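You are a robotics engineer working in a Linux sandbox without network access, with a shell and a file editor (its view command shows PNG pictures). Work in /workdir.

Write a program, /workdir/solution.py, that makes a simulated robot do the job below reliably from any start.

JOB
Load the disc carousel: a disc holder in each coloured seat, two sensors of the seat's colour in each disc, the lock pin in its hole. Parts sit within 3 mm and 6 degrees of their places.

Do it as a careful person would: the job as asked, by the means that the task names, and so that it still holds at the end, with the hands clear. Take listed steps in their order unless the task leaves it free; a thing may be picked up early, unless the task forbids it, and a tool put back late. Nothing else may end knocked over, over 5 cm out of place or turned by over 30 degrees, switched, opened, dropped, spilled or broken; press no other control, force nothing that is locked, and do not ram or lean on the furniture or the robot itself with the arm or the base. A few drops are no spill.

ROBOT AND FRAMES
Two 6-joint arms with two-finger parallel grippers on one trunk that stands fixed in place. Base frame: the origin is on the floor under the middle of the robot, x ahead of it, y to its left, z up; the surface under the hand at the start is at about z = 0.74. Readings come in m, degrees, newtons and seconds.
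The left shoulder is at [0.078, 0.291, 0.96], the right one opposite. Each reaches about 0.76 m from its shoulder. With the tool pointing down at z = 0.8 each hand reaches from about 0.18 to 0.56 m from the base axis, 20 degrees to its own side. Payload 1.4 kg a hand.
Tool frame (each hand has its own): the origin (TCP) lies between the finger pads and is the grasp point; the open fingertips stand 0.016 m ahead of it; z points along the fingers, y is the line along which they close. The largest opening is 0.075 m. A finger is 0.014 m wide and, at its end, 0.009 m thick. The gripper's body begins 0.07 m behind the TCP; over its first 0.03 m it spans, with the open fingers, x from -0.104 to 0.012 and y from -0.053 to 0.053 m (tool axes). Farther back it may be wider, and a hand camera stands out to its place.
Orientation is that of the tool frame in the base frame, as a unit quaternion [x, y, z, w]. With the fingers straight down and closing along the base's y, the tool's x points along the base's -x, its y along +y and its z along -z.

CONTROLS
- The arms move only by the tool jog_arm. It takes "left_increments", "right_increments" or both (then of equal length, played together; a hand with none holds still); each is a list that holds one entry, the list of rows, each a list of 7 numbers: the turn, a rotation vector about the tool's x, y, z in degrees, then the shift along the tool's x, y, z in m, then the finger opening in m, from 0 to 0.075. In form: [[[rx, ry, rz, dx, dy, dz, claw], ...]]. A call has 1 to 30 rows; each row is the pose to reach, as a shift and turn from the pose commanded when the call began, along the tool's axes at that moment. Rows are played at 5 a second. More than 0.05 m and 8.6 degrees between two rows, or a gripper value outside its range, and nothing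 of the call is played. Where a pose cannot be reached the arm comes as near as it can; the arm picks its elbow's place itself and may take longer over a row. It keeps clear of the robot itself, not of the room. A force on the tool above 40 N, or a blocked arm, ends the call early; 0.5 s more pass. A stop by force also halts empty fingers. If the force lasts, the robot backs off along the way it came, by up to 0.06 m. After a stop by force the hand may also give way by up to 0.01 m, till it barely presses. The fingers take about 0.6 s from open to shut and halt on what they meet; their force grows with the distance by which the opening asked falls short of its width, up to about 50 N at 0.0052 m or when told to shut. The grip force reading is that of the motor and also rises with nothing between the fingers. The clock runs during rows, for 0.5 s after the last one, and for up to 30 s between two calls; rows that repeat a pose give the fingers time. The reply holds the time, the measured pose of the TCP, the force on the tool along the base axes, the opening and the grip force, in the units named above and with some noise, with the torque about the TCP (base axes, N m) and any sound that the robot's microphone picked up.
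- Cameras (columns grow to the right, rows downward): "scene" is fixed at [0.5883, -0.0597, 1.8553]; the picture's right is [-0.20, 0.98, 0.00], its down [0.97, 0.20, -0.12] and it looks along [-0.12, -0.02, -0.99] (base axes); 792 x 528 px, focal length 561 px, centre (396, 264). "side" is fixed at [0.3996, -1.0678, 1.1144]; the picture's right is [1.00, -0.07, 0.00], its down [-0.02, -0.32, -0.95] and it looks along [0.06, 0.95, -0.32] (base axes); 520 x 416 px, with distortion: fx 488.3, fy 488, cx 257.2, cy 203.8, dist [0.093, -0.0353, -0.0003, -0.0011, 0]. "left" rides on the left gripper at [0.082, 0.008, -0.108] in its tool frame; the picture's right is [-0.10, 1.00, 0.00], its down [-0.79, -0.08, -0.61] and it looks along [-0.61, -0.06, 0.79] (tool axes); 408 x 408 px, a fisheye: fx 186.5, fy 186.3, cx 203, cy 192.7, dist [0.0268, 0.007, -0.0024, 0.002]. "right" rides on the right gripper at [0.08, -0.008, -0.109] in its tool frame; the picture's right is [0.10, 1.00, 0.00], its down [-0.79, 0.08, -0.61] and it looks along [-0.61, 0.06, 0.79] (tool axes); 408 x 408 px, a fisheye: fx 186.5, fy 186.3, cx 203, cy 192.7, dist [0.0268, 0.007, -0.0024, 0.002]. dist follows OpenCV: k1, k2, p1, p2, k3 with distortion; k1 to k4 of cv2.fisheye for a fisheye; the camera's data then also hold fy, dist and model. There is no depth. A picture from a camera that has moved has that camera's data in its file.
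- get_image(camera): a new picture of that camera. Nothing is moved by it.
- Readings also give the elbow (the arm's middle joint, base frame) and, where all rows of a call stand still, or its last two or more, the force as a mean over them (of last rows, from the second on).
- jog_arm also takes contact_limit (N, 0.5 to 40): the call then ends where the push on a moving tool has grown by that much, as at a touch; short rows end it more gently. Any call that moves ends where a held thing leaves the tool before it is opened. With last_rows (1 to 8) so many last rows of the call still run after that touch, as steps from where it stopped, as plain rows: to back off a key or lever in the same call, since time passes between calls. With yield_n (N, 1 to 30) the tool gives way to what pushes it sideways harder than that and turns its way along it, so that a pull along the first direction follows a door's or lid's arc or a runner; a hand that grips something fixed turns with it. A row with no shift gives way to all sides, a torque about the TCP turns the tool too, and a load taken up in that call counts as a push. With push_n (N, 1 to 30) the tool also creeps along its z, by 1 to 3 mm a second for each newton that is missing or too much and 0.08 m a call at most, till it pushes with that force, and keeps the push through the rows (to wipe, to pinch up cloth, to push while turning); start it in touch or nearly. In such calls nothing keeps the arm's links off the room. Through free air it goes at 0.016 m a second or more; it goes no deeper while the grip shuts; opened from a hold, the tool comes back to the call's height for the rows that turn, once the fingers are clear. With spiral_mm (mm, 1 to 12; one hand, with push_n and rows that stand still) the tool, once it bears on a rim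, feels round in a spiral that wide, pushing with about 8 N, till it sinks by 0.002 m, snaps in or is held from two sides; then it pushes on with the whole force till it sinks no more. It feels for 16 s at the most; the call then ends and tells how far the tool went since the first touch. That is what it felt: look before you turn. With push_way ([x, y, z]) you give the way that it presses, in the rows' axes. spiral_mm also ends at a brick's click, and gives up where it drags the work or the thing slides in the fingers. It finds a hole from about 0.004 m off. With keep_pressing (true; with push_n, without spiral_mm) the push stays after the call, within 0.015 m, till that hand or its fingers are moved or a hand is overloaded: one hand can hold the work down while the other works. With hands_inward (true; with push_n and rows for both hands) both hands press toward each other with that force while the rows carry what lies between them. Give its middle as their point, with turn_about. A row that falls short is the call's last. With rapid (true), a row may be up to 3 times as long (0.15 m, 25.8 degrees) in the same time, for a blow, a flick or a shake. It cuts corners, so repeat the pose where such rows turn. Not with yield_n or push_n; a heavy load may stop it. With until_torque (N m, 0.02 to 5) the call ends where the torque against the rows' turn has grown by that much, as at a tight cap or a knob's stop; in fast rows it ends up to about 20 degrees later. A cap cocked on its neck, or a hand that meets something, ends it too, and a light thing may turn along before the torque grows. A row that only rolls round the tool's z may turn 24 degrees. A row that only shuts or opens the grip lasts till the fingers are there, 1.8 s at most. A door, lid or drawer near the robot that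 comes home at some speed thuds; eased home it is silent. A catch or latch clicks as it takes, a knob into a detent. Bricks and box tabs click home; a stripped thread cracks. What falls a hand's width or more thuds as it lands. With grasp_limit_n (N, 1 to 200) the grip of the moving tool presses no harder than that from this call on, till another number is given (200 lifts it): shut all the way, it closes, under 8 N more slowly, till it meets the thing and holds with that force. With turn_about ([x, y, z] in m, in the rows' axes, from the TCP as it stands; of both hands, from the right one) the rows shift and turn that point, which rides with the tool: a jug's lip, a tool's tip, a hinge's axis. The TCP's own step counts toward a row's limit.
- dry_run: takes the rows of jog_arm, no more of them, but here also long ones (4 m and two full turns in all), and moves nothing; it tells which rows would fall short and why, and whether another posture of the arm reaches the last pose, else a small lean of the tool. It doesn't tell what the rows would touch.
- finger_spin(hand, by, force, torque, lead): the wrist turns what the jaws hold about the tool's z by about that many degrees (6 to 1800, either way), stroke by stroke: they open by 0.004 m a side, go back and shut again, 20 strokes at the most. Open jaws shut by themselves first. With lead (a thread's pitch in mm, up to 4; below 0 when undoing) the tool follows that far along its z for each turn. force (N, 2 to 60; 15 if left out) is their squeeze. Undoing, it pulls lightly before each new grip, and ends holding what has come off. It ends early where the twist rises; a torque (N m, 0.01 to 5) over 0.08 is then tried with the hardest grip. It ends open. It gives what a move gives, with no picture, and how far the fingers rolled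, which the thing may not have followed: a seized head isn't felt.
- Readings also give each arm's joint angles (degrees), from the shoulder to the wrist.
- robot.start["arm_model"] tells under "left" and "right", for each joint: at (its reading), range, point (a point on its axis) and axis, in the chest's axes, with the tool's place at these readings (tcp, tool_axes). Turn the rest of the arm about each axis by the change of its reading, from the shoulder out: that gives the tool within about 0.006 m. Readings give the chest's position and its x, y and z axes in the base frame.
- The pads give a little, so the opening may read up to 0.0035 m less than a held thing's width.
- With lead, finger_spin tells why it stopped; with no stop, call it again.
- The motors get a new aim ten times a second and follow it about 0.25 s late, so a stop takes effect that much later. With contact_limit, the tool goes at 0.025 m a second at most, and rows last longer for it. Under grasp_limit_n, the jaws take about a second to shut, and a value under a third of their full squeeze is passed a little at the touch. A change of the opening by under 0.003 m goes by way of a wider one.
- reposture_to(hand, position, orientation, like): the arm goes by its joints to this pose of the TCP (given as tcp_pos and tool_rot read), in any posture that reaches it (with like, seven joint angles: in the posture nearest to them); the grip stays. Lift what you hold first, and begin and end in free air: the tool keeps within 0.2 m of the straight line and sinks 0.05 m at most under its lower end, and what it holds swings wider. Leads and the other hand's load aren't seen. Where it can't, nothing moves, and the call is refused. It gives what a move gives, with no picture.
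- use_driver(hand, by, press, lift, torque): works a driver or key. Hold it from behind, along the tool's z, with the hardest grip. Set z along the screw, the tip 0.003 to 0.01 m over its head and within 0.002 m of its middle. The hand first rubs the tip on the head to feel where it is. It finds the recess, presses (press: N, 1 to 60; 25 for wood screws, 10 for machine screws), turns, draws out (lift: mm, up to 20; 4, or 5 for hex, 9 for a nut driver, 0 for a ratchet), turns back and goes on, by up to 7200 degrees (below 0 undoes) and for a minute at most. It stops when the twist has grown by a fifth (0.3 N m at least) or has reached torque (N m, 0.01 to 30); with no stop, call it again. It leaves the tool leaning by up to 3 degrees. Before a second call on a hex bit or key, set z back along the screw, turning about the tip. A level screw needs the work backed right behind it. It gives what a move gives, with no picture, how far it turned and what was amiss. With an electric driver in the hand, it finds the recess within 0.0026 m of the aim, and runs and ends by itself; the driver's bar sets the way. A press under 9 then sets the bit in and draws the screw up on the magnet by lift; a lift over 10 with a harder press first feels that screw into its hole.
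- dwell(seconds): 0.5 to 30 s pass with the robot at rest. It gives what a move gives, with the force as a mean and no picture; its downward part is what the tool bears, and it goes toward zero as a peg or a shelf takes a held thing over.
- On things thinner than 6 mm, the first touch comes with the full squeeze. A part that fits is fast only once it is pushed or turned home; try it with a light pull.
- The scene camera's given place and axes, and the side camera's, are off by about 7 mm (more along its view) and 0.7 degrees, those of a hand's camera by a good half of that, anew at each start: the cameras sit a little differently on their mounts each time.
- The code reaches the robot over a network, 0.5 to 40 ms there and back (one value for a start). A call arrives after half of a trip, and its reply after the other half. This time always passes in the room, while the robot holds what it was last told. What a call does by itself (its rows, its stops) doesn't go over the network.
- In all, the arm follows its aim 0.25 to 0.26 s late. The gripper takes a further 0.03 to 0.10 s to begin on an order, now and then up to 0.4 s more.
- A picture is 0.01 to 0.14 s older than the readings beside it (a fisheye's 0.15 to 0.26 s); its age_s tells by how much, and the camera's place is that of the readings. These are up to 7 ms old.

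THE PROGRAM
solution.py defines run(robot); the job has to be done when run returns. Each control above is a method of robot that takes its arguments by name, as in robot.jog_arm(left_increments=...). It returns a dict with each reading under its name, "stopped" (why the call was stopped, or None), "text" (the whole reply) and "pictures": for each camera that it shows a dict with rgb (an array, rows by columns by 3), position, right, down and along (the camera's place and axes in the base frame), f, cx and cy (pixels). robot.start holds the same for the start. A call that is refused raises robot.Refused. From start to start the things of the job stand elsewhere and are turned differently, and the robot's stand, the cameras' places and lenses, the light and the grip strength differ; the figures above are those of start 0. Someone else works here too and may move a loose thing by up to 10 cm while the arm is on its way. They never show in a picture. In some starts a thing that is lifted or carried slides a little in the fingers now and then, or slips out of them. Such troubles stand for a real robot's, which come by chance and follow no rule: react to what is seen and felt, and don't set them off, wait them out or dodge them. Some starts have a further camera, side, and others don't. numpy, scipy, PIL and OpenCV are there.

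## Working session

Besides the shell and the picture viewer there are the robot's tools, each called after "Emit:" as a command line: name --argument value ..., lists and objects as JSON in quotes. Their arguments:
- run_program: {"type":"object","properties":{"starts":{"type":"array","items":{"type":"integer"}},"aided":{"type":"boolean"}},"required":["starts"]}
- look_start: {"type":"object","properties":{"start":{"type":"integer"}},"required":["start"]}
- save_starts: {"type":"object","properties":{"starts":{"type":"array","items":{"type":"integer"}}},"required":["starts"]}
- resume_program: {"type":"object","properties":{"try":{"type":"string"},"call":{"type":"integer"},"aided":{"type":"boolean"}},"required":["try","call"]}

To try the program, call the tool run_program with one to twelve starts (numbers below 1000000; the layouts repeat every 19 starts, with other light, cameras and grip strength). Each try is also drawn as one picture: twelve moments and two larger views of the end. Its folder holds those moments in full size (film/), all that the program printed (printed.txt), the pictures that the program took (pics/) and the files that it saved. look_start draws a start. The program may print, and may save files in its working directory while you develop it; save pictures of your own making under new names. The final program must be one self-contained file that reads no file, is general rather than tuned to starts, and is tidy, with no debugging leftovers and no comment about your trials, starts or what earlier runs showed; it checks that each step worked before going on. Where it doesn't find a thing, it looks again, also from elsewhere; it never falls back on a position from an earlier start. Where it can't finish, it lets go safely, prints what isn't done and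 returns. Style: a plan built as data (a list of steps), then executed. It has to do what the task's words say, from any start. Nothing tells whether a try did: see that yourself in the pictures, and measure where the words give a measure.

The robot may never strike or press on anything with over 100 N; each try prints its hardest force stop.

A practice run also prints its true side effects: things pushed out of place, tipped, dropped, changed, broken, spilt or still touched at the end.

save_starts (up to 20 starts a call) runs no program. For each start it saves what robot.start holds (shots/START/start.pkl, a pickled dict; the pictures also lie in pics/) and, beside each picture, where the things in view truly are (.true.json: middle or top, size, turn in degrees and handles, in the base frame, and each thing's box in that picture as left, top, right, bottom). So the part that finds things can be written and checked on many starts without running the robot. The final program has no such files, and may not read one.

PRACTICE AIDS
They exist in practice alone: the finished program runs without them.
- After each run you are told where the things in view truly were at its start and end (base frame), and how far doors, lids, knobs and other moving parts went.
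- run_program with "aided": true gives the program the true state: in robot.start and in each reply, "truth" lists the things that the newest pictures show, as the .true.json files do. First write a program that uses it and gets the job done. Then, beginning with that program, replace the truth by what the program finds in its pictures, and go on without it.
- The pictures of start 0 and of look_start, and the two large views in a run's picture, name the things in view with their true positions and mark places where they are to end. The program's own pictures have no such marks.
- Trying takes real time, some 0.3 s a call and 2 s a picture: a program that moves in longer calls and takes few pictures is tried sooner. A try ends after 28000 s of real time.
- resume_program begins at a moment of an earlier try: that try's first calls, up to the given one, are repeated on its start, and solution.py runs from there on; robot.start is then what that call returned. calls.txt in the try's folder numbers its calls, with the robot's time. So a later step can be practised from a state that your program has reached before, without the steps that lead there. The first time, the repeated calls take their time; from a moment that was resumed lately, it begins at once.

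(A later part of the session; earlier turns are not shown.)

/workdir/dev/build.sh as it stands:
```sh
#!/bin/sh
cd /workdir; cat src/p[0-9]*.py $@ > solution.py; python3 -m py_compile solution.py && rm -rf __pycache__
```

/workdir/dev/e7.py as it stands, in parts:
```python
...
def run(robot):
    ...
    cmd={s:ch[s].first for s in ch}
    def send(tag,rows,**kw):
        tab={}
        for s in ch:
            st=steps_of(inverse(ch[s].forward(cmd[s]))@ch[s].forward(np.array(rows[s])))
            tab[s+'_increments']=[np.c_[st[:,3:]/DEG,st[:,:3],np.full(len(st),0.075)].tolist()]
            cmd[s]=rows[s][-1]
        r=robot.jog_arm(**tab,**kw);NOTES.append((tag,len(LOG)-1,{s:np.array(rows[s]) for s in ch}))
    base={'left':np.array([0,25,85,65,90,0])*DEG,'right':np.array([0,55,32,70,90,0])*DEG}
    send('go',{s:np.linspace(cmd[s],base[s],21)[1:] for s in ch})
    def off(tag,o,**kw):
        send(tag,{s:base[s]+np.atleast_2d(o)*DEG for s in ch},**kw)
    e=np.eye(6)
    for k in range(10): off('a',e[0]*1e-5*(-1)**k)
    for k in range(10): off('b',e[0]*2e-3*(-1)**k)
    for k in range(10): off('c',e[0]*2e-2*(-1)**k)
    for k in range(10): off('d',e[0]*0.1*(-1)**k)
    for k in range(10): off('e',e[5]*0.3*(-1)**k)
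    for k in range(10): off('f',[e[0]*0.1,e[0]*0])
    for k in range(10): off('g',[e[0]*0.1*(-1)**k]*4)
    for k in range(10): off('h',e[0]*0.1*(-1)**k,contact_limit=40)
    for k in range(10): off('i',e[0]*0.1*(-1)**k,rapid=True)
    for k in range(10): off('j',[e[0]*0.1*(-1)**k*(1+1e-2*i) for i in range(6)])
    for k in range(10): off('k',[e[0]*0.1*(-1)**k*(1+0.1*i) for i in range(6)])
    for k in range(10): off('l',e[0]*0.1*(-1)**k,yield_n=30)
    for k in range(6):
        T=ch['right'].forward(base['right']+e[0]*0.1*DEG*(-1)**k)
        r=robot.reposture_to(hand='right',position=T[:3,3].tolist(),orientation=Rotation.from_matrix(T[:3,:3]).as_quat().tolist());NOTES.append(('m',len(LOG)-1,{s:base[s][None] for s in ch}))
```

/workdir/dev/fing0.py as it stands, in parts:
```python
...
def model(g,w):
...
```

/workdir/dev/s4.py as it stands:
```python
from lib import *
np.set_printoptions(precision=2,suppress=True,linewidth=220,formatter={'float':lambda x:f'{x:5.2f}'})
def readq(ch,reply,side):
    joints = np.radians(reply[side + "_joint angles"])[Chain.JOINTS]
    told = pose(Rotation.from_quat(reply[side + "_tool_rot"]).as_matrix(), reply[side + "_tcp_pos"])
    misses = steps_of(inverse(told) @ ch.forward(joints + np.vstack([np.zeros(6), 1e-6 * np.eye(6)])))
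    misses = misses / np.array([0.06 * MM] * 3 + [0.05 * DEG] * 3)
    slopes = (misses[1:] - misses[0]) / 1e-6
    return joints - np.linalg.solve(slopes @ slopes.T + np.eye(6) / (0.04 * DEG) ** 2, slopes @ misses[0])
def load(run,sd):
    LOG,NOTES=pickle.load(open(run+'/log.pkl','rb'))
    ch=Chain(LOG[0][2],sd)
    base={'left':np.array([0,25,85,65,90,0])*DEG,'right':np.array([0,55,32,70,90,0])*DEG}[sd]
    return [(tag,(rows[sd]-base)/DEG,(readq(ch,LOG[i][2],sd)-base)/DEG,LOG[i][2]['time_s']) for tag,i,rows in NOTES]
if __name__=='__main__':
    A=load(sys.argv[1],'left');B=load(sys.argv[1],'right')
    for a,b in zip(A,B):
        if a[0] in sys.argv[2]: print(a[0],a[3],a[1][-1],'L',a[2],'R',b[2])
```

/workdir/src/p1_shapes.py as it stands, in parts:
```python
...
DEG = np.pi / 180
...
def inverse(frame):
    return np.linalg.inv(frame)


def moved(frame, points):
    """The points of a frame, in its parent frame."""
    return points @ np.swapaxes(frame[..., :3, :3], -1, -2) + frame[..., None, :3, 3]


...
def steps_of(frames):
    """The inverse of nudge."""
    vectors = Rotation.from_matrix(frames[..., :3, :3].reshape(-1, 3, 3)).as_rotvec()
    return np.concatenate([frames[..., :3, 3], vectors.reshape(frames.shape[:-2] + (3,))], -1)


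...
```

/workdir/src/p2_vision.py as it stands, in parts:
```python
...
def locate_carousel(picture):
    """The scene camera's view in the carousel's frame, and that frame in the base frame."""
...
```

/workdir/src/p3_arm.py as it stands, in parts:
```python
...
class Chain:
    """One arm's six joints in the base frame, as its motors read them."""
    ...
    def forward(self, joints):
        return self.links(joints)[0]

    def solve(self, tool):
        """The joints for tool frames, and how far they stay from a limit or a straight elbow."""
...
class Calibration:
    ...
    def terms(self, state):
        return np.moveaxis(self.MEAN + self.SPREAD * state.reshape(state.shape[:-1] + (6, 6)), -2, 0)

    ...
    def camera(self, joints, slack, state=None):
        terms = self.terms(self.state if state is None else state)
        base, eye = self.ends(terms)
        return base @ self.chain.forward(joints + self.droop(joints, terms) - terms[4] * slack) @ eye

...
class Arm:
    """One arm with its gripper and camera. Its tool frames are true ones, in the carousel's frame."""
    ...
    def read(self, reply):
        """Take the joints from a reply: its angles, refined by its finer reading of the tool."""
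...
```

Emit:
run_program --starts '[0]'

```text
start 0: the program ran to its end; ended at 123 s after 127 calls; force stops 0; side effects: none; picture: runs/008_start0/film.png
truly, at the start (base frame, m): disc holder middle [0.4, 0.18, 0.75], turned 104.0 degrees; green-top sensor middle [0.673, -0.194, 0.758], turned -121.0 degrees; green-top sensor middle [0.59, -0.457, 0.758], turned 131.0 degrees; disc holder middle [0.365, 0.068, 0.75], turned -58.0 degrees; blue-top sensor middle [0.652, -0.051, 0.758], turned 102.0 degrees; blue-top sensor middle [0.325, -0.481, 0.758], turned 67.0 degrees; disc holder middle [0.447, 0.285, 0.75], turned -76.0 degrees; purple-top sensor middle [0.431, -0.261, 0.758], turned -131.0 degrees; purple-top sensor middle [0.437, -0.589, 0.758], turned -29.0 degrees; disc holder middle [0.635, 0.056, 0.75], turned 93.0 degrees; red-top sensor middle [0.354, -0.26, 0.758], turned -22.0 degrees; red-top sensor middle [0.335, -0.546, 0.758], turned 58.0 degrees; disc holder middle [0.482, 0.073, 0.75], turned 17.0 degrees; yellow-top sensor middle [0.486, -0.598, 0.758], turned -72.0 degrees; yellow-top sensor middle [0.324, -0.363, 0.758], turned 8.0 degrees; lock pin middle [0.672, -0.33, 0.763], turned -100.0 degrees
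truly, at the end (base frame, m): disc holder middle [0.4, 0.18, 0.75], turned 104.0 degrees; green-top sensor middle [0.673, -0.194, 0.758], turned -121.0 degrees; green-top sensor middle [0.59, -0.457, 0.758], turned 131.0 degrees; disc holder middle [0.365, 0.068, 0.75], turned -58.0 degrees; blue-top sensor middle [0.652, -0.051, 0.758], turned 102.0 degrees; blue-top sensor middle [0.325, -0.481, 0.758], turned 67.0 degrees; disc holder middle [0.447, 0.285, 0.75], turned -76.0 degrees; purple-top sensor middle [0.431, -0.261, 0.758], turned -131.0 degrees; purple-top sensor middle [0.437, -0.589, 0.758], turned -29.0 degrees; disc holder middle [0.635, 0.056, 0.75], turned 93.0 degrees; red-top sensor middle [0.354, -0.26, 0.758], turned -22.0 degrees; red-top sensor middle [0.335, -0.546, 0.758], turned 58.0 degrees; disc holder middle [0.482, 0.073, 0.75], turned 17.0 degrees; yellow-top sensor middle [0.486, -0.598, 0.758], turned -72.0 degrees; yellow-top sensor middle [0.324, -0.363, 0.758], turned 8.0 degrees; lock pin middle [0.672, -0.33, 0.763], turned -100.0 degrees
real 88 in calls 88 calls 128
```

```bash
cd /workdir; export OMP_NUM_THREADS=1 OPENBLAS_NUM_THREADS=1
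python3 - <<'E'
import sys;sys.path.insert(0,'dev')
from s4 import *
A=load('runs/008_start0','left');B=load('runs/008_start0','right')
for tag in 'abcdefghijklm':
    a=np.array([x[2] for x in A if x[0]==tag]);b=np.array([x[2] for x in B if x[0]==tag])
    if len(a): print(tag,'R3',b[:,2],'L sd',a.std(0),'R sd',b.std(0))
E
```

```text
a R3 [ 0.29  0.29  0.29  0.29  0.29  0.29  0.29  0.29  0.29  0.29] L sd [ 0.01  0.02  0.03  0.01  0.00  0.00] R sd [ 0.01  0.01  0.00  0.00  0.02  0.03]
b R3 [ 0.29  0.29  0.32  0.32  0.32  0.32  0.32  0.32  0.32  0.33] L sd [ 0.01  0.02  0.03  0.01  0.01  0.01] R sd [ 0.01  0.00  0.01  0.02  0.00  0.00]
c R3 [ 0.16  0.08  0.08  0.08  0.06  0.06 -0.03 -0.03 -0.61 -0.97] L sd [ 0.01  0.01  0.02  0.01  0.00  0.00] R sd [ 0.03  0.20  0.35  0.06  0.00  0.01]
d R3 [-0.89 -0.95 -0.89 -1.01 -0.89 -1.01 -0.89 -1.01 -0.89 -1.00] L sd [ 0.04  0.01  0.01  0.03  0.01  0.06] R sd [ 0.03  0.04  0.06  0.04  0.01  0.04]
e R3 [-1.01 -1.01 -1.01 -1.17 -1.12 -1.12 -1.12 -1.11 -1.11 -1.11] L sd [ 0.02  0.01  0.01  0.02  0.01  0.11] R sd [ 0.02  0.01  0.05  0.05  0.00  0.01]
f R3 [-1.11 -1.11 -1.11 -1.11 -1.10 -1.10 -1.09 -1.09 -1.09 -1.09] L sd [ 0.01  0.01  0.02  0.01  0.00  0.01] R sd [ 0.02  0.01  0.01  0.01  0.02  0.02]
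g R3 [-1.03 -1.15 -1.43 -1.34 -1.29 -1.30 -1.28 -1.34 -1.27 -1.31] L sd [ 0.07  0.03  0.02  0.02  0.01  0.01] R sd [ 0.06  0.05  0.11  0.06  0.02  0.02]
h R3 [-1.29 -1.32 -1.12 -1.21 -1.18 -1.24 -1.19 -1.23 -1.17 -1.24] L sd [ 0.05  0.01  0.03  0.01  0.01  0.01] R sd [ 0.06  0.02  0.06  0.03  0.04  0.05]
i R3 [-1.18 -1.18 -1.12 -1.20 -1.18 -1.19 -1.09 -1.00 -1.10 -1.02] L sd [ 0.06  0.02  0.01  0.02  0.00  0.03] R sd [ 0.06  0.03  0.07  0.04  0.03  0.05]
j R3 [-1.11 -1.00 -0.91 -0.83 -0.90 -0.85 -0.90 -0.91 -0.95 -1.31] L sd [ 0.06  0.01  0.02  0.03  0.01  0.02] R sd [ 0.05  0.03  0.14  0.05  0.02  0.03]
k R3 [-1.18 -1.20 -1.32 -1.31 -1.49 -1.49 -1.43 -1.44 -1.43 -1.43] L sd [ 0.07  0.02  0.02  0.03  0.01  0.02] R sd [ 0.08  0.03  0.11  0.07  0.01  0.03]
l R3 [-1.41 -1.41 -1.41 -1.40 -1.34 -1.32 -1.63 -1.52 -1.52 -1.53] L sd [ 0.05  0.02  0.02  0.02  0.01  0.05] R sd [ 0.07  0.03  0.09  0.08  0.02  0.01]
m R3 [-1.21 -1.01 -0.98 -1.01 -0.99 -1.00] L sd [ 0.00  0.00  0.00  0.00  0.00  0.00] R sd [ 0.05  0.02  0.08  0.04  0.00  0.02]
```

```bash
cd /workdir; python3 - <<'E'
s=open('dev/e7.py').read()
s=s[:s.index("    e=np.eye(6)")].replace("np.array([0,25,85,65,90,0])","np.array([0,60,22,75,90,0])")
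s+='''    e=np.eye(6)
    for rep in range(2):
        for k in list(range(16))+list(range(16,0,-1)): off('ab'[rep],e[0]*0.15*k)
    for rep in range(2):
        for k in list(range(12))+list(range(12,0,-1)): off('cd'[rep],e[5]*0.5*k)
    for k in range(12): off('e',e[0]*3*(k%2))
    for k in range(12): off('f',[e[0]*3*(k%2)]*4)
    for k in range(12): off('g',e[5]*6*(k%2))
    for k in range(12): off('h',e[0]*0.3*(k%2))
    for k in range(12): off('i',e[0]*0.6*(k%2))
'''
open('dev/e8.py','w').write(s)
E
sh dev/build.sh dev/wrap.py dev/e8.py
```

```text
(no output)
```

Emit:
run_program --starts '[0]'

```text
start 0: the program ran to its end; ended at 142 s after 173 calls; force stops 0; side effects: none; picture: runs/009_start0/film.png
truly, at the start (base frame, m): disc holder middle [0.4, 0.18, 0.75], turned 104.0 degrees; green-top sensor middle [0.673, -0.194, 0.758], turned -121.0 degrees; green-top sensor middle [0.59, -0.457, 0.758], turned 131.0 degrees; disc holder middle [0.365, 0.068, 0.75], turned -58.0 degrees; blue-top sensor middle [0.652, -0.051, 0.758], turned 102.0 degrees; blue-top sensor middle [0.325, -0.481, 0.758], turned 67.0 degrees; disc holder middle [0.447, 0.285, 0.75], turned -76.0 degrees; purple-top sensor middle [0.431, -0.261, 0.758], turned -131.0 degrees; purple-top sensor middle [0.437, -0.589, 0.758], turned -29.0 degrees; disc holder middle [0.635, 0.056, 0.75], turned 93.0 degrees; red-top sensor middle [0.354, -0.26, 0.758], turned -22.0 degrees; red-top sensor middle [0.335, -0.546, 0.758], turned 58.0 degrees; disc holder middle [0.482, 0.073, 0.75], turned 17.0 degrees; yellow-top sensor middle [0.486, -0.598, 0.758], turned -72.0 degrees; yellow-top sensor middle [0.324, -0.363, 0.758], turned 8.0 degrees; lock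 pin middle [0.672, -0.33, 0.763], turned -100.0 degrees
truly, at the end (base frame, m): disc holder middle [0.4, 0.18, 0.75], turned 104.0 degrees; green-top sensor middle [0.673, -0.194, 0.758], turned -121.0 degrees; green-top sensor middle [0.59, -0.457, 0.758], turned 131.0 degrees; disc holder middle [0.365, 0.068, 0.75], turned -58.0 degrees; blue-top sensor middle [0.652, -0.051, 0.758], turned 102.0 degrees; blue-top sensor middle [0.325, -0.481, 0.758], turned 67.0 degrees; disc holder middle [0.447, 0.285, 0.75], turned -76.0 degrees; purple-top sensor middle [0.431, -0.261, 0.758], turned -131.0 degrees; purple-top sensor middle [0.437, -0.589, 0.758], turned -29.0 degrees; disc holder middle [0.635, 0.056, 0.75], turned 93.0 degrees; red-top sensor middle [0.354, -0.26, 0.758], turned -22.0 degrees; red-top sensor middle [0.335, -0.546, 0.758], turned 58.0 degrees; disc holder middle [0.482, 0.073, 0.75], turned 17.0 degrees; yellow-top sensor middle [0.486, -0.598, 0.758], turned -72.0 degrees; yellow-top sensor middle [0.324, -0.363, 0.758], turned 8.0 degrees; lock pin middle [0.672, -0.33, 0.763], turned -100.0 degrees
real 119 in calls 119 calls 174
```

```bash
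cd /workdir; export OMP_NUM_THREADS=1 OPENBLAS_NUM_THREADS=1
python3 - <<'E'
import sys;sys.path.insert(0,'dev')
from s4 import *
np.set_printoptions(linewidth=250,formatter={'float':lambda x:f'{x:4.1f}'})
A=load('runs/009_start0','left');B=load('runs/009_start0','right')
for nm,D in (('L',A),('R',B)):
  for tag in 'abcdefghi':
    a=np.array([x[2]-x[1][-1] for x in D if x[0]==tag])
    for j in ((0,1,2,3) if tag in 'ab' else (2,)): print(nm,tag,j,a[:,j])
E
```

```text
L a 0 [ 0.2  0.1  0.0 -0.0 -0.1 -0.2 -0.2 -0.2 -0.3 -0.2 -0.3 -0.2 -0.2 -0.2 -0.3 -0.3 -0.2 -0.1  0.0  0.0  0.1  0.2  0.2  0.2  0.2  0.3  0.3  0.3  0.2  0.2  0.2  0.2]
L a 1 [-0.8 -0.8 -0.6 -0.3 -0.2 -0.6 -0.5 -0.4  0.4  0.6  0.5 -0.2 -0.1 -0.4  0.2  0.1 -0.2 -0.1 -0.2  0.0  0.1  0.3  0.3  0.9  0.9  0.1 -0.3 -0.3 -0.5 -0.8 -0.5  0.0]
L a 2 [ 1.1  0.6  0.4 -0.3  2.4  2.4  2.2 -0.2 -2.1 -1.9  1.0  1.7  0.0 -0.2  1.2  0.7  0.2 -0.6 -0.4 -0.1  1.6 -1.9 -1.1 -2.8 -2.4  2.1  2.1  2.4  2.6  1.5  0.2  1.2]
L a 3 [-0.6 -0.5 -0.4 -0.0 -1.1 -1.4 -1.3 -0.1  0.9  0.8 -0.3 -0.8 -0.3 -0.1 -0.3 -0.3 -0.2  0.1 -0.0  0.2 -0.5  0.9  0.8  1.5  1.4 -1.1 -1.2 -1.2 -1.3 -0.9 -0.3 -0.4]
L b 0 [ 0.2  0.1  0.1 -0.1 -0.1 -0.2 -0.3 -0.3 -0.2 -0.3 -0.2 -0.2 -0.3 -0.3 -0.2 -0.3 -0.3 -0.1 -0.1 -0.0  0.1  0.2  0.3  0.2  0.2  0.3  0.2  0.2  0.3  0.2  0.3  0.2]
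L b 1 [-0.6  1.1  1.2  1.2  0.8  0.1 -0.0 -0.1  1.5  1.2  1.1  1.1 -0.5 -0.4 -0.2  0.5  0.0 -0.1 -0.5 -0.4 -0.6 -0.3 -0.5  0.1 -0.2 -0.2 -0.1  0.5  0.6  0.6  0.7  0.7]
L b 2 [ 2.5 -1.9 -0.9 -0.9 -0.0  0.5 -0.2 -0.4 -4.1 -0.4 -0.2 -0.2  2.0  2.2 -1.3  0.6  0.0  2.1  0.8  1.2  0.4  0.3  0.1  0.6  1.5  1.0  0.8 -2.3 -2.3 -2.4 -1.6 -1.1]
L b 3 [-1.4  0.9  0.7  0.7  0.2 -0.2  0.1  0.1  2.2  0.5  0.4  0.4 -1.1 -1.2  0.4 -0.1 -0.2 -0.9 -0.7 -0.8 -0.5 -0.2 -0.1 -0.2 -0.5 -0.5 -0.4  1.1  1.3  1.3  1.0  0.8]
L c 2 [ 0.2  2.3  2.0  2.3  0.5 -0.5 -1.1  0.4  1.3  1.4  1.3  1.3  1.3  1.2  1.5 -0.8 -1.3  0.9  2.3 -0.3 -0.6 -1.3 -1.2  0.9]
L d 2 [-1.1  0.1 -0.4  1.6  1.9  0.8  0.3  1.9  0.8  1.9  1.1 -1.3  0.0  2.4  1.0  0.8  0.9  0.5 -0.9  0.9 -1.7 -0.7 -0.7  1.1]
L e 2 [ 2.7  0.9  0.7  1.4  0.7 -0.7  0.9  1.1  0.9 -0.1  2.5  1.2]
L f 2 [ 2.0  1.9  0.2  1.3  2.5  1.2 -0.7  1.2 -1.1 -3.1 -0.0  0.7]
L g 2 [ 1.2  1.9  1.6  1.2  3.0  1.9  2.7  2.4  0.8  2.6  2.9  2.3]
L h 2 [ 1.8  2.5  2.4  1.3  1.6  0.7  1.4  0.7  1.6  2.0  2.5  2.5]
L i 2 [ 2.6  2.2 -0.2  1.6  2.0  1.2  1.4  2.8  2.1  2.6  2.2  3.0]
R a 0 [-0.1 -0.2 -0.2 -0.2 -0.2 -0.4 -0.3 -0.3 -0.1 -0.2 -0.3 -0.2 -0.2 -0.2 -0.2 -0.2 -0.2 -0.1 -0.0 -0.0  0.1  0.2  0.3  0.3  0.2  0.3  0.3  0.3  0.2  0.3  0.2  0.3]
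R a 1 [-1.2 -0.7 -0.7 -0.6 -0.6 -0.2 -0.1  0.3  0.0  0.1  0.0  0.0  0.0  0.0  0.1  0.0 -0.1  0.0  0.0  0.0 -0.1 -0.0 -0.1 -0.1 -0.0 -0.1 -0.1 -0.1 -0.1 -0.1 -0.1 -0.1]
R a 2 [ 1.6  0.5  0.5  0.3  0.3 -0.4 -0.9 -1.4  0.5  0.4  0.9  0.9  0.9  1.5  0.8  0.8  0.9  0.8  0.7  0.7  0.8  0.9  0.9  0.9  0.8  0.9  0.9  0.9  0.9  0.9  0.9  0.9]
R a 3 [-0.4 -0.2 -0.2 -0.0 -0.0  0.4  0.6  1.0 -0.4 -0.4 -0.6 -0.6 -0.6 -0.8 -0.4 -0.5 -0.5 -0.4 -0.4 -0.4 -0.5 -0.5 -0.5 -0.5 -0.5 -0.5 -0.5 -0.5 -0.6 -0.6 -0.6 -0.6]
R b 0 [ 0.3  0.1  0.0 -0.0 -0.1 -0.2 -0.3 -0.3 -0.2 -0.1 -0.2 -0.2 -0.2 -0.2 -0.2 -0.3 -0.3 -0.1 -0.1  0.1  0.1  0.2  0.3  0.3  0.3  0.3  0.3  0.3  0.3  0.3  0.2  0.3]
R b 1 [-0.1 -0.1 -0.1 -0.1 -0.1 -0.1 -0.1 -0.1 -0.2 -0.1 -0.1 -0.1 -0.1 -0.0 -0.1 -0.1 -0.1 -0.1 -0.1 -0.1 -0.1  0.1  0.1  0.1  0.1  0.1  0.1  0.2  0.1  0.2  0.1 -0.0]
R b 2 [ 1.0  0.9  0.9  0.9  0.9  0.9  1.0  1.0  1.1  1.0  1.0  1.0  1.0  0.9  1.0  1.0  1.0  0.9  0.9  1.0  1.0 -0.5  0.3  0.8  0.8  0.1 -0.0 -0.1 -0.2 -0.8 -0.7  0.6]
R b 3 [-0.6 -0.6 -0.6 -0.6 -0.6 -0.6 -0.6 -0.6 -0.7 -0.6 -0.6 -0.6 -0.6 -0.6 -0.6 -0.6 -0.6 -0.6 -0.6 -0.6 -0.7  0.4  0.0 -0.4 -0.3 -0.0 -0.0  0.0  0.1  0.5  0.4 -0.3]
R c 2 [ 0.5  0.7  0.7  0.6 -1.0 -0.2 -0.3 -0.3 -0.3 -0.3 -0.3 -0.3 -0.3 -0.3 -0.3 -0.3 -0.3 -0.3 -0.3 -0.3 -0.3 -0.3 -0.3 -0.2]
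R d 2 [-0.2 -0.3 -0.3 -0.3 -0.3  1.2  1.1  1.1  1.1  1.1  1.1  1.1  1.2 -0.6 -0.3 -0.3  0.1  0.1  0.1  0.1  0.1  0.1  0.1 -0.0]
R e 2 [-0.0  0.1  0.2 -0.5 -0.2 -0.3 -0.4 -0.5 -0.4 -0.4 -0.7  1.2]
R f 2 [ 0.9  0.8  1.1  0.9  1.1  1.7  2.5  2.4  2.6  0.9  2.9  2.1]
R g 2 [ 0.1  0.6  0.6  0.7  0.9  0.8  1.8  0.5  2.1  1.5  1.1  1.4]
R h 2 [ 1.5  1.4  1.4  1.4  1.4  1.4  1.4  1.4  1.5  1.5  1.6  1.6]
R i 2 [ 1.6  1.7  1.9  1.8  1.9  1.9  2.0  2.0  2.0  2.0  2.0  2.0]
```

```bash
cd /workdir; export OMP_NUM_THREADS=1 OPENBLAS_NUM_THREADS=1
cat > dev/s7.py <<'E'
from s4 import *
np.set_printoptions(linewidth=250,formatter={'float':lambda x:f'{x:5.1f}'})
run='runs/009_start0'
LOG,NOTES=pickle.load(open(run+'/log.pkl','rb'))
for sd,rng in (('left',range(1,50)),('right',range(46,72))):
    ch=Chain(LOG[0][2],sd);print(sd)
    for tag,i,rows in [NOTES[k] for k in rng]:
        r=LOG[i][2];q=readq(ch,r,sd);c=rows[sd][-1]
        A,B=ch.forward(q),ch.forward(c)
        d=(A[:3,3]-B[:3,3])*1000
        print(tag,r['time_s'],((q-c)/DEG)[:5],'xyz',d,'pitch',round((q-c)[1:4].sum()/DEG,1),'F',np.array(r[sd+'_contact_force']))
E
python3 dev/s7.py
```

```text
left
a 5.3 [  0.2  -0.8   1.1  -0.6   0.2] xyz [ -0.1  -1.6   2.0] pitch -0.3 F [ -8.8  -0.5  -2.2]
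a 6.0 [  0.1  -0.8   0.6  -0.5   0.2] xyz [  0.9  -0.4   4.4] pitch -0.7 F [ -5.1  -0.2  -1.1]
a 6.8 [  0.0  -0.6   0.4  -0.4   0.2] xyz [  0.9   0.2   4.2] pitch -0.7 F [ -4.5  -0.9  -0.4]
a 7.5 [ -0.0  -0.3  -0.3  -0.0   0.2] xyz [  0.9   0.8   4.6] pitch -0.7 F [ -5.8   0.7  -1.0]
a 8.2 [ -0.1  -0.2   2.4  -1.1   0.2] xyz [ -1.9   1.3  -9.5] pitch 1.2 F [  9.4  -0.8   1.1]
a 8.9 [ -0.2  -0.6   2.4  -1.4   0.2] xyz [ -0.4   2.5  -5.2] pitch 0.4 F [ -1.5   0.3  -1.1]
a 9.7 [ -0.2  -0.5   2.2  -1.3   0.3] xyz [ -0.4   2.7  -5.5] pitch 0.5 F [ -3.6   2.2  -1.3]
a 10.7 [ -0.2  -0.4  -0.2  -0.1   0.2] xyz [  1.2   2.3   5.2] pitch -0.8 F [ -9.8  -0.1  -1.5]
a 11.4 [ -0.3   0.4  -2.1   0.9   0.2] xyz [  1.2   2.8   6.1] pitch -0.8 F [  0.6  -0.4   0.9]
a 12.2 [ -0.2   0.6  -1.9   0.8   0.1] xyz [  1.5   2.1   3.0] pitch -0.5 F [  4.4  -0.3   0.2]
a 12.9 [ -0.3   0.5   1.0  -0.3   0.2] xyz [ -1.5   2.9  -9.3] pitch 1.2 F [  6.3  -0.6   1.5]
a 13.6 [ -0.2  -0.2   1.7  -0.8   0.1] xyz [ -1.1   2.6  -6.4] pitch 0.8 F [ -6.1   0.1  -3.0]
a 14.5 [ -0.2  -0.1   0.0  -0.3   0.2] xyz [  1.4   2.6   1.5] pitch -0.4 F [  6.7   1.0   1.6]
a 15.2 [ -0.2  -0.4  -0.2  -0.1   0.2] xyz [  1.1   2.7   4.8] pitch -0.7 F [ -8.2   0.0  -1.3]
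a 16.2 [ -0.3   0.2   1.2  -0.3   0.1] xyz [ -2.0   3.1  -7.3] pitch 1.1 F [  6.4  -0.1  -0.5]
a 16.9 [ -0.3   0.1   0.7  -0.3   0.2] xyz [ -0.4   3.1  -4.0] pitch 0.5 F [  7.4   0.1   0.7]
a 17.6 [ -0.2  -0.2   0.2  -0.2   0.2] xyz [  0.3   2.2   1.2] pitch -0.2 F [ -7.6   1.8  -1.7]
a 18.3 [ -0.1  -0.1  -0.6   0.1   0.2] xyz [  1.1   1.2   3.9] pitch -0.6 F [  1.2   0.5   0.6]
a 19.0 [  0.0  -0.2  -0.4  -0.0   0.2] xyz [  1.1   0.2   3.5] pitch -0.6 F [ -1.8   0.8   0.5]
a 19.7 [  0.0   0.0  -0.1   0.2   0.1] xyz [ -0.5  -0.1  -0.2] pitch 0.1 F [  3.1   0.0   0.1]
a 20.5 [  0.1   0.1   1.6  -0.5   0.1] xyz [ -2.3  -0.4  -8.7] pitch 1.3 F [  8.0  -2.2   1.5]
a 21.2 [  0.2   0.3  -1.9   0.9   0.1] xyz [  1.0  -1.4   6.4] pitch -0.8 F [ -5.6  -0.9  -0.6]
a 22.0 [  0.2   0.3  -1.1   0.8   0.2] xyz [ -0.4  -1.1   2.1] pitch -0.1 F [ -7.0  -0.2  -1.2]
a 22.7 [  0.2   0.9  -2.8   1.5   0.2] xyz [  0.5  -1.4   4.9] pitch -0.5 F [ -0.3  -0.2  -1.0]
a 23.4 [  0.2   0.9  -2.4   1.4   0.1] xyz [  0.1  -1.9   2.9] pitch -0.2 F [  0.8  -1.5   1.4]
a 24.3 [  0.3   0.1   2.1  -1.1   0.2] xyz [ -0.8  -1.8 -10.7] pitch 1.1 F [  5.2  -0.7   1.0]
a 25.1 [  0.3  -0.3   2.1  -1.2   0.2] xyz [ -0.6  -1.8  -7.1] pitch 0.7 F [ -2.7  -0.1  -2.2]
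a 25.8 [  0.3  -0.3   2.4  -1.2   0.2] xyz [ -1.5  -1.9  -8.9] pitch 1.0 F [  9.5  -0.5   0.9]
a 26.5 [  0.2  -0.5   2.6  -1.3   0.1] xyz [ -1.5  -1.5  -7.6] pitch 0.9 F [ -2.5  -1.0  -1.5]
a 27.2 [  0.2  -0.8   1.5  -0.9   0.1] xyz [ -0.0  -1.4   0.7] pitch -0.2 F [ -9.3  -0.5  -1.6]
a 27.9 [  0.2  -0.5   0.2  -0.3   0.1] xyz [  0.8  -1.2   3.8] pitch -0.6 F [ -4.8   0.7  -1.5]
a 28.6 [  0.2   0.0   1.2  -0.4   0.1] xyz [ -1.4  -1.5  -6.1] pitch 0.8 F [  5.6   0.4   0.6]
b 29.3 [  0.2  -0.6   2.5  -1.4   0.1] xyz [ -0.7  -1.8  -6.3] pitch 0.6 F [ -3.4  -0.6  -1.8]
b 30.4 [  0.1   1.1  -1.9   0.9   0.1] xyz [  0.9  -0.9  -1.1] pitch 0.0 F [  5.5   0.3   0.4]
b 31.1 [  0.1   1.2  -0.9   0.7   0.2] xyz [ -1.0  -0.1  -6.5] pitch 1.0 F [  3.6   0.1  -0.1]
b 31.8 [ -0.1   1.2  -0.9   0.7   0.2] xyz [ -1.1   0.9  -6.5] pitch 1.0 F [  3.4   0.2   0.2]
b 32.5 [ -0.1   0.8  -0.0   0.2   0.1] xyz [ -1.0   1.3  -7.3] pitch 1.0 F [  6.5  -0.9   0.8]
b 33.2 [ -0.2   0.1   0.5  -0.2   0.1] xyz [ -0.4   2.4  -3.6] pitch 0.4 F [ -3.7  -0.3  -1.2]
b 33.9 [ -0.3  -0.0  -0.2   0.1   0.1] xyz [  0.4   3.4   1.2] pitch -0.2 F [ -2.4   0.5  -0.5]
b 34.6 [ -0.3  -0.1  -0.4   0.1   0.1] xyz [  0.5   3.2   2.5] pitch -0.3 F [ -3.8   0.9  -1.2]
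b 35.4 [ -0.2   1.5  -4.1   2.2   0.1] xyz [  0.8   2.3   5.2] pitch -0.5 F [ -3.1  -0.2   1.2]
b 36.1 [ -0.3   1.2  -0.4   0.5   0.1] xyz [ -1.5   2.6  -9.4] pitch 1.3 F [  5.9   0.0  -0.9]
b 36.8 [ -0.2   1.1  -0.2   0.4   0.1] xyz [ -1.5   2.5  -9.6] pitch 1.3 F [  3.7   0.7  -1.4]
b 37.5 [ -0.2   1.1  -0.2   0.4   0.1] xyz [ -1.5   2.4  -9.6] pitch 1.3 F [  1.1   1.2  -0.6]
b 38.3 [ -0.3  -0.5   2.0  -1.1   0.1] xyz [ -0.4   2.8  -4.7] pitch 0.4 F [  0.2   0.1  -0.4]
b 39.0 [ -0.3  -0.4   2.2  -1.2   0.1] xyz [ -0.3   2.6  -6.2] pitch 0.5 F [  7.9   0.3   2.3]
b 39.8 [ -0.2  -0.2  -1.3   0.4   0.1] xyz [  1.5   2.2   8.2] pitch -1.1 F [ -7.3   0.8  -0.1]
b 40.5 [ -0.3   0.5   0.6  -0.1   0.1] xyz [ -1.3   2.9  -7.4] pitch 1.0 F [  3.8   0.0   1.3]
b 41.2 [ -0.3   0.0   0.0  -0.2   0.1] xyz [  0.6   2.7  -0.3] pitch -0.1 F [ -6.5   0.8  -2.1]
right
b 39.0 [ -0.2  -0.0   0.9  -0.6   0.1] xyz [ -0.1  -2.5  -3.9] pitch 0.3 F [ -6.0  -0.9  -1.9]
b 39.8 [ -0.2  -0.1   1.0  -0.6   0.1] xyz [ -0.1  -2.0  -3.4] pitch 0.2 F [  1.7  -0.1   0.3]
b 40.5 [ -0.3  -0.1   1.0  -0.6   0.0] xyz [ -0.2  -2.7  -3.6] pitch 0.3 F [  2.9   0.4   0.3]
b 41.2 [ -0.3  -0.1   1.0  -0.6   0.1] xyz [  0.0  -2.7  -3.4] pitch 0.2 F [  1.9  -0.3   0.6]
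b 42.1 [ -0.1  -0.1   0.9  -0.6   0.1] xyz [ -0.0  -1.6  -3.5] pitch 0.2 F [ -5.3   0.3  -2.9]
b 42.8 [ -0.1  -0.1   0.9  -0.6   0.1] xyz [ -0.1  -1.0  -3.4] pitch 0.2 F [ -0.6   0.7  -0.9]
b 43.6 [  0.1  -0.1   1.0  -0.6   0.1] xyz [ -0.2   0.2  -3.4] pitch 0.2 F [  7.0   0.1   2.3]
b 44.3 [  0.1  -0.1   1.0  -0.7   0.1] xyz [ -0.1   0.5  -3.2] pitch 0.2 F [  8.3   0.1   1.2]
b 45.0 [  0.2   0.1  -0.5   0.4   0.0] xyz [ -0.0   1.5   1.4] pitch -0.1 F [  8.4   0.6   2.6]
b 45.8 [  0.3   0.1   0.3   0.0   0.1] xyz [ -0.9   2.5  -1.9] pitch 0.3 F [  5.1   0.4   1.7]
b 46.6 [  0.3   0.1   0.8  -0.4   0.1] xyz [ -0.9   2.6  -4.6] pitch 0.5 F [  1.2   0.6   0.1]
b 47.5 [  0.3   0.1   0.8  -0.3   0.1] xyz [ -0.9   2.3  -4.5] pitch 0.5 F [ -1.3  -0.1  -1.6]
b 48.2 [  0.3   0.1   0.1  -0.0   0.1] xyz [ -0.2   2.7  -1.6] pitch 0.2 F [ -8.2   0.3  -3.3]
b 48.9 [  0.3   0.1  -0.0  -0.0   0.1] xyz [  0.0   2.1  -1.2] pitch 0.1 F [ -4.4   0.8  -2.3]
b 49.6 [  0.3   0.2  -0.1   0.0   0.1] xyz [  0.1   2.8  -1.0] pitch 0.1 F [ -5.7   0.1  -2.8]
b 50.4 [  0.3   0.1  -0.2   0.1   0.1] xyz [  0.1   2.2  -0.1] pitch 0.0 F [  0.4   0.6  -0.5]
b 51.1 [  0.3   0.2  -0.8   0.5   0.1] xyz [  0.2   2.4   2.0] pitch -0.1 F [ -9.4   0.7  -3.9]
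b 51.8 [  0.2   0.1  -0.7   0.4   0.1] xyz [  0.4   2.0   2.3] pitch -0.2 F [  1.6  -0.1   0.9]
b 52.5 [  0.3  -0.0   0.6  -0.3   0.1] xyz [ -0.4   2.4  -2.5] pitch 0.2 F [  5.7  -0.1   2.4]
c 53.2 [  0.2   0.0   0.5  -0.3   0.1] xyz [ -0.4   1.8  -2.9] pitch 0.3 F [  1.4   0.8   0.2]
c 54.1 [  0.2  -0.0   0.7  -0.4   0.1] xyz [ -0.5   1.4  -3.2] pitch 0.3 F [  5.9   0.4   1.6]
c 54.9 [  0.2  -0.0   0.7  -0.4   0.1] xyz [ -0.5   0.9  -3.2] pitch 0.3 F [  3.9   0.3   1.2]
c 55.6 [  0.1   0.1   0.6  -0.3   0.1] xyz [ -0.5   0.8  -3.3] pitch 0.4 F [-10.0  -0.1  -3.7]
c 56.3 [  0.2   0.2  -1.0   0.6   0.1] xyz [  0.2   1.0   2.7] pitch -0.2 F [ -7.4   0.3  -2.3]
c 57.0 [  0.2   0.1  -0.2  -0.0   0.1] xyz [  0.6   1.1   0.4] pitch -0.1 F [  5.1  -0.6   1.8]
c 57.7 [  0.2   0.2  -0.3   0.2   0.1] xyz [  0.2   1.2  -0.0] pitch -0.0 F [ -6.9   0.6  -1.8]
```

```bash
cd /workdir; export OMP_NUM_THREADS=1 OPENBLAS_NUM_THREADS=1
python3 - <<'E'
import sys;sys.path.insert(0,'dev')
from s4 import *
np.set_printoptions(linewidth=250,formatter={'float':lambda x:f'{x:5.1f}'})
LOG,NOTES=pickle.load(open('runs/008_start0/log.pkl','rb'))
for tag in 'abcdefghijklm':
    print(tag,*[np.array([LOG[i][2][sd+'_contact_force'][0] for t,i,r in NOTES if t==tag]) for sd in ('left','right')])
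LOG,NOTES=pickle.load(open('runs/009_start0/log.pkl','rb'))
for tag in 'abcdefghi':
    print(tag,*[np.array([LOG[i][2][sd+'_contact_force'][0] for t,i,r in NOTES if t==tag]) for sd in ('right',)])
E
```

```text
a [ -5.5  -4.8  -5.0  -4.9  -4.6  -4.0  -4.1  -4.0  -3.6  -4.8] [ -3.7  -2.6  -3.7  -2.1  -3.2  -2.3  -3.0  -2.7  -2.2  -3.3]
b [ -3.2  -4.2  -4.9  -3.1  -4.2  -3.7  -3.9  -3.1  -3.5  -2.9] [ -2.1  -2.7  -2.5  -2.3  -3.3  -2.0  -1.7  -2.9  -1.8  -2.3]
c [ -3.2  -3.7  -3.3  -3.8  -4.0  -3.3  -2.8  -2.8  -1.9  -3.3] [-12.3  -6.6  -6.7  -5.8  -7.2  -7.1  -6.4  -6.0  -7.6 -12.6]
d [ -3.3  -1.4  -2.5  -0.7  -2.2  -2.6  -4.0  -3.2  -3.4  -2.2] [ -0.9  -4.9  -0.3  -4.3   0.3  -4.1   0.8  -4.5   0.0  -7.3]
e [ -4.1  -3.3  -2.9  -2.2  -2.4  -2.1  -2.8  -2.8  -3.3  -2.4] [ -5.3  -5.3  -4.9  -6.7  -1.6  -1.5  -0.9  -0.7  -1.3  -3.0]
f [ -2.8  -2.7  -2.1  -2.1  -4.1  -0.7  -2.6   0.3  -2.6  -2.4] [ -1.0  -4.3  -0.2   0.0  -0.2   0.0   0.4   0.4  -0.3  -0.1]
g [ -1.9  -2.4  -1.7  -2.9  -2.5  -0.6  -2.3  -1.1  -0.9  -0.8] [  1.1  -5.8  -5.8  -1.0   0.7  -2.2   2.1  -3.0   2.6  -1.1]
h [ -1.8  -0.9  -1.8  -0.8  -2.7  -1.8  -1.7  -0.8  -1.9  -0.5] [  1.6   1.1   0.3  -2.4  -2.6  -2.6  -1.6  -1.5   5.7  -2.3]
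i [ -3.1  -1.9  -1.4  -1.3  -3.8  -0.6  -1.5  -0.3  -1.5  -0.6] [ -4.2  -1.4  -0.9  -2.7   1.5  -6.8   4.6   1.1  -4.4  -0.3]
j [ -0.5  -1.0  -2.8  -2.1  -2.0  -2.3  -1.4  -1.5  -2.0  -2.0] [ -4.4   0.6   3.3   2.9  -3.9   1.4  -4.2   1.3  -4.2  -6.8]
k [  0.0  -2.2  -0.9  -2.2  -0.3  -2.2   0.3  -1.0  -1.5  -1.9] [  0.1  -1.4  -4.8  -7.6  -6.5  -4.2   0.8   0.9   1.2  -0.8]
l [ -0.5  -2.4  -0.7  -2.3   0.4  -2.8  -0.6  -1.9  -0.7  -2.4] [ -3.0  -0.3  -1.7   0.2  -4.4   4.0  -8.8   0.4   5.9   4.7]
m [ -2.3  -1.7  -1.7  -2.0  -2.3  -2.9] [  5.2  -6.8  -3.5  -1.1   1.6   4.8]
a [ -9.8  -7.0   0.5  -8.0  -3.4  -7.8  -0.3  -4.8   5.2   0.4   4.4   3.6   3.9  -4.1 -10.2  -6.6   5.1  -2.0  -5.1  -0.6  10.1   2.4   2.7   2.3   0.1   1.6   2.0  -1.0  -0.8   8.5   3.9   1.7]
b [  2.5  -1.3   0.7   2.2   2.8   1.3   3.0   5.2   5.4   2.6   1.6   2.2  -5.9  -6.0   1.7   2.9   1.9  -5.3  -0.6   7.0   8.3   8.4   5.1   1.2  -1.3  -8.2  -4.4  -5.7   0.4  -9.4   1.6   5.7]
c [  1.4   5.9   3.9 -10.0  -7.4   5.1  -6.9  -8.3  -3.6  -5.2  -5.5  -5.4  -3.8  -2.5  -2.6  -1.8   3.4   7.7   8.8  -6.1  -2.5  -3.6  -1.3  -3.2]
d [  3.9  -1.9   1.4  -9.2  -3.6   2.0   3.0  -1.1   1.7   3.7   1.3   1.5   2.8 -10.0  -1.5   5.4   3.6  -1.9   0.7  -1.8  -0.9  -0.2   0.3  -1.0]
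e [ -2.4   0.0  -8.7 -12.3   8.8 -10.3  -5.8  -3.7  -5.0  -4.1   3.4   0.9]
f [  5.1   6.2   2.1  -1.7   5.2   7.1   5.8   5.4   1.6   0.7   4.4  -3.5]
g [-11.9  -2.0 -10.6  -2.8   9.0  -5.1   8.1  -4.7  10.4   1.1  -4.3   4.1]
h [  3.4  -1.1   5.1  -6.3   1.4   2.3   4.9  -1.0   5.0   3.5  -5.3  -3.5]
i [ -2.4   3.9   7.9  -3.0   7.9  -2.6  -4.1  -2.3   2.3   3.8  -0.7  -2.8]
```

```bash
cd /workdir; export OMP_NUM_THREADS=1 OPENBLAS_NUM_THREADS=1
cat > dev/s8.py <<'E'
from lib import *
import types
np.set_printoptions(linewidth=250,formatter={'float':lambda x:f'{x:5.2f}'})
for run in sys.argv[1:]:
  LOG,NOTES=pickle.load(open(run+'/log.pkl','rb'))
  st=LOG[0][2];_,C=locate_carousel(st['pictures']['scene'])
  for sd in ('left','right'):
    a=Arm(types.SimpleNamespace(start=st),sd,C);rec=[]
    for k,i,s,d in NOTES:
        if s!=sd: continue
        if k=='send': cmd=d['cmds'][-1]
        elif d['located']: a.model.state=d['state'];rec.append((d['q'],d['slack'],cmd-d['q'],d['frame'],d['fit'][1],d['before']))
    print(run,sd,a.model.terms(a.model.state)[4]/DEG)
    for q,sl,lag,F,info,before in rec[6:]:
        P=a.model.camera(q,0*sl);J=np.array([steps_of(inverse(P)@a.model.camera(q+1e-6*e,0*sl))/1e-6 for e in np.eye(6)]).T
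        dq=np.linalg.solve(J,steps_of(inverse(P)@F))/DEG
        tip=lambda c:moved(c@inverse(a.model.mount),np.array([[0,0,0.04]]))[0]*1000
        print('dq',dq,'slack',sl,'lag',lag/DEG,'tip err',tip(F)-tip(before),tip(F)-tip(a.model.camera(q,sl)))
E
python3 dev/s8.py runs/006_start0
```

```text
runs/006_start0 left [ 0.16  0.07  0.02  0.03  0.09  0.07]
dq [-0.08 -0.71  1.51 -0.74 -0.03  0.02] slack [ 0.94 -1.00  1.00 -1.00  0.29  0.47] lag [ 0.01  1.31 -1.64  0.93  0.01  0.13] tip err [-0.11 -0.11 -0.73] [-0.77 -0.03  0.12]
dq [-0.18 -0.40 -0.08 -0.07 -0.06 -0.00] slack [ 1.00 -1.00  1.00 -1.00  1.00  0.19] lag [ 0.34 -1.39  0.20 -0.16  0.22  0.26] tip err [ 2.18 -1.02  4.54] [ 1.46 -1.26  4.51]
dq [ 0.12  0.32 -0.61  0.33  0.01 -0.02] slack [-1.00 -1.00  1.00 -1.00  0.30  0.09] lag [-0.30  0.93 -0.86  0.27 -0.24  0.20] tip err [ 0.90  0.13 -0.97] [ 0.71 -0.05  0.42]
dq [-0.02  0.25 -0.40  0.16 -0.11 -0.12] slack [ 0.21  0.15  1.00 -1.00  1.00  0.71] lag [-0.00  0.45 -0.23 -0.07 -0.02  0.20] tip err [ 0.24  0.02 -1.11] [ 0.17 -0.38 -0.60]
dq [ 0.17  0.38 -0.65  0.38 -0.11 -0.17] slack [-1.00 -1.00  1.00 -1.00  1.00  1.00] lag [-0.30 -1.15  0.30 -0.21  0.32  0.18] tip err [ 0.11 -0.13 -0.38] [ 0.12 -0.33  0.07]
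dq [-0.20 -0.19  0.61 -0.31 -0.05 -0.05] slack [ 1.00 -1.00  1.00 -1.00  1.00  1.00] lag [ 0.18  0.39 -2.62  1.55  0.13  0.17] tip err [ 0.50  0.97 -0.54] [ 0.30  0.55 -0.51]
dq [ 0.13  0.14 -0.16  0.04 -0.01  0.07] slack [-0.71 -1.00  1.00 -1.00  0.17 -0.76] lag [-0.08 -0.61 -0.87  0.43 -0.19 -0.27] tip err [-0.39 -0.81 -0.02] [ 0.23 -0.34  0.02]
dq [-0.18  0.13  0.10 -0.07  0.16  0.13] slack [ 0.94 -1.00  1.00 -1.00 -0.17 -1.00] lag [ 0.33  0.98 -0.66  0.50 -0.41 -0.36] tip err [ 0.22  0.98 -1.38] [ 0.36  0.78 -1.12]
dq [ 0.13  0.13 -0.30  0.18 -0.24  0.04] slack [-0.99 -1.00  1.00 -1.00  1.00  0.03] lag [-0.32  0.55 -0.18 -0.02 -0.08 -0.29] tip err [ 0.07 -0.78  0.59] [ 0.14 -0.51  0.83]
dq [ 0.27  0.07  0.03  0.14  0.04 -0.03] slack [-0.99 -1.00  1.00 -1.00 -0.02  1.00] lag [-0.37 -0.71 -0.37 -0.09 -0.24  0.25] tip err [-0.91 -0.74 -0.03] [-1.20 -0.26 -0.31]
dq [-0.01  0.21 -0.29  0.17  0.08 -0.07] slack [ 0.16 -1.00  1.00 -1.00 -0.41  1.00] lag [ 0.02 -0.84  0.05  0.19 -0.53  0.11] tip err [ 0.49 -0.30 -0.22] [ 0.21 -0.09 -0.02]
dq [-0.15  0.01  0.03  0.08 -0.08  0.03] slack [ 1.00 -0.92  0.56 -1.00  1.00 -1.00] lag [ 0.15  0.82  0.31 -0.16  0.39 -0.18] tip err [-0.17  0.72 -0.37] [-0.22  0.17  0.25]
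dq [-0.15  0.06  0.06  0.03 -0.04 -0.06] slack [ 0.97 -1.00  1.00 -1.00  1.00  0.88] lag [ 0.36 -1.09  0.61 -0.23  0.41  0.38] tip err [ 0.10  0.45 -0.51] [-0.26  0.37 -0.23]
dq [ 0.15  0.10 -0.05  0.01  0.08 -0.03] slack [-1.00 -1.00  1.00 -1.00 -0.51  0.57] lag [-0.26 -0.76 -0.89  0.52 -0.31  0.31] tip err [ 0.63 -0.08 -0.14] [ 0.26 -0.04 -0.05]
dq [-0.20  0.07 -0.15  0.05 -0.07 -0.03] slack [ 1.00 -0.30  1.00 -1.00  1.00  0.68] lag [ 0.34 -0.11  0.30  0.49  0.27  0.21] tip err [ 1.00 -0.23  0.24] [ 0.62 -0.02  0.20]
dq [-0.11 -0.00  0.20 -0.02 -0.07 -0.12] slack [ 1.00 -1.00  1.00 -1.00  1.00  1.00] lag [ 0.14 -1.04  0.13 -0.38  0.22  0.07] tip err [-0.51 -0.16 -0.39] [-0.78  0.34 -0.37]
dq [-0.16  0.01 -0.07  0.10 -0.12  0.09] slack [ 0.94  0.28 -0.36 -1.00  1.00 -0.75] lag [ 0.22 -0.37  0.52 -0.15  0.41 -0.36] tip err [ 0.57 -0.28  0.25] [ 0.03 -0.03  0.14]
runs/006_start0 right [ 0.16  0.00  0.03  0.01  0.04  0.03]
dq [-0.07 -0.06 -0.00  0.07  0.06  0.01] slack [ 0.50  1.00  1.00 -1.00 -1.00 -1.00] lag [ 0.13  0.65  0.41 -0.27  0.20  0.30] tip err [-0.13 -0.42 -0.61] [-0.27 -0.17  0.23]
dq [ 0.14  0.02 -0.18  0.08  0.06  0.03] slack [-1.00 -0.71  1.00 -0.69 -1.00 -1.00] lag [-0.37 -0.42  0.66 -0.31 -0.37 -0.24] tip err [ 0.79  0.13  0.66] [ 0.56 -0.01  0.46]
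dq [-0.12  0.09 -0.06  0.05 -0.01  0.08] slack [ 0.87  1.00  0.09  0.12  1.00 -1.00] lag [ 0.32 -1.18  0.76 -0.57  0.26  0.00] tip err [-0.24 -0.70 -1.20] [-0.12  0.05 -0.34]
dq [ 0.19  0.02 -0.02  0.02  0.09  0.06] slack [-1.00  1.00 -1.00  1.00 -1.00 -1.00] lag [-0.12  0.26 -0.37  0.20 -0.15 -0.09] tip err [-0.07 -0.27 -0.05] [ 0.11  0.06  0.08]
dq [ 0.20  0.04  0.01  0.01  0.06  0.08] slack [-1.00  1.00  0.54  1.00 -1.00 -1.00] lag [-0.22 -0.69  0.18 -0.34 -0.27 -0.17] tip err [-0.71 -0.40 -0.83] [-0.46  0.01 -0.40]
dq [-0.02 -0.01  0.06 -0.01  0.04  0.04] slack [ 0.09  1.00 -1.00  1.00 -0.46 -0.58] lag [-0.06 -0.58 -0.31 -0.04  0.26 -0.28] tip err [-0.14 -0.34 -0.23] [-0.10 -0.20 -0.07]
dq [ 0.17 -0.04  0.04 -0.00 -0.03  0.03] slack [-1.00  1.00 -1.00  1.00  1.00 -1.00] lag [-0.33  0.80  0.22 -0.07 -0.84 -0.35] tip err [ 0.28 -0.49 -0.04] [-0.02  0.04  0.24]
dq [-0.08  0.07 -0.02 -0.03 -0.01  0.06] slack [ 0.44  1.00 -1.00  1.00  1.00 -1.00] lag [ 0.21 -1.01  0.94 -0.54 -0.41 -0.24] tip err [-0.06 -0.73 -1.11] [ 0.28 -0.10 -0.26]
dq [ 0.22 -0.04  0.33 -0.14  0.01  0.03] slack [-1.00  1.00 -1.00  1.00  1.00 -1.00] lag [-0.21 -0.47 -0.11 -0.31 -0.25 -0.24] tip err [-1.07 -0.51 -1.37] [-1.19  0.11 -1.02]
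dq [-0.13 -0.01  0.03 -0.11 -0.03 -0.05] slack [ 0.63  1.00 -1.00  1.00  1.00 -0.88] lag [ 0.23  0.58  0.41 -0.04  0.04  0.29] tip err [ 0.15 -0.79 -0.32] [ 0.57 -0.14  0.07]
dq [-0.11  0.00  0.02 -0.01 -0.00 -0.00] slack [ 0.45  1.00 -1.00  1.00  0.28 -1.00] lag [ 0.44  0.88 -0.64 -0.04 -0.23  0.14] tip err [ 0.26 -0.38 -0.13] [ 0.17 -0.30  0.04]
dq [ 0.19  0.02 -0.17  0.01 -0.08  0.08] slack [-1.00  1.00 -1.00  1.00  1.00 -1.00] lag [-0.21 -0.64  0.38 -0.28 -0.10 -0.10] tip err [ 0.61 -0.37  0.09] [ 0.98  0.54  0.77]
dq [ 0.22 -0.04  0.07 -0.01 -0.06  0.05] slack [-1.00 -1.00 -1.00  1.00  1.00 -1.00] lag [ 0.01  0.86  0.44 -0.56  0.30 -0.03] tip err [-0.82 -0.59  0.13] [-0.15  0.43  0.06]
dq [-0.01  0.04  0.04 -0.04  0.02  0.03] slack [ 0.00 -0.67 -0.09  1.00  1.00 -1.00] lag [ 0.25 -0.87  0.67 -0.18 -0.41  0.15] tip err [-0.57 -0.63 -0.44] [-0.18 -0.29 -0.36]
dq [-0.02  0.03  0.06 -0.03 -0.00  0.02] slack [-0.02  1.00 -1.00  1.00  1.00 -1.00] lag [ 0.37 -0.82 -0.59 -0.11  0.22  0.41] tip err [-0.38 -0.62 -0.46] [-0.18 -0.27 -0.31]
dq [ 0.20  0.00 -0.04  0.02 -0.03  0.06] slack [-1.00  1.00  0.44  1.00  1.00 -1.00] lag [ 0.11  0.50  0.63 -0.09 -0.15 -0.05] tip err [-0.12 -0.70  0.03] [ 0.05  0.23  0.09]
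dq [-0.04  0.02  0.04 -0.03 -0.00  0.02] slack [ 0.15  1.00 -0.75  1.00  1.00 -1.00] lag [ 0.38  0.57 -0.66 -0.17  0.24  0.43] tip err [-0.24 -0.45 -0.43] [-0.06 -0.25 -0.16]
dq [ 0.00 -0.02 -0.05  0.08 -0.09  0.07] slack [ 0.14  1.00 -1.00  0.41  1.00 -1.00] lag [ 0.28  0.51  0.11 -0.55  0.04 -0.16] tip err [ 0.26  0.23  0.22] [ 0.08  0.38  0.36]
```

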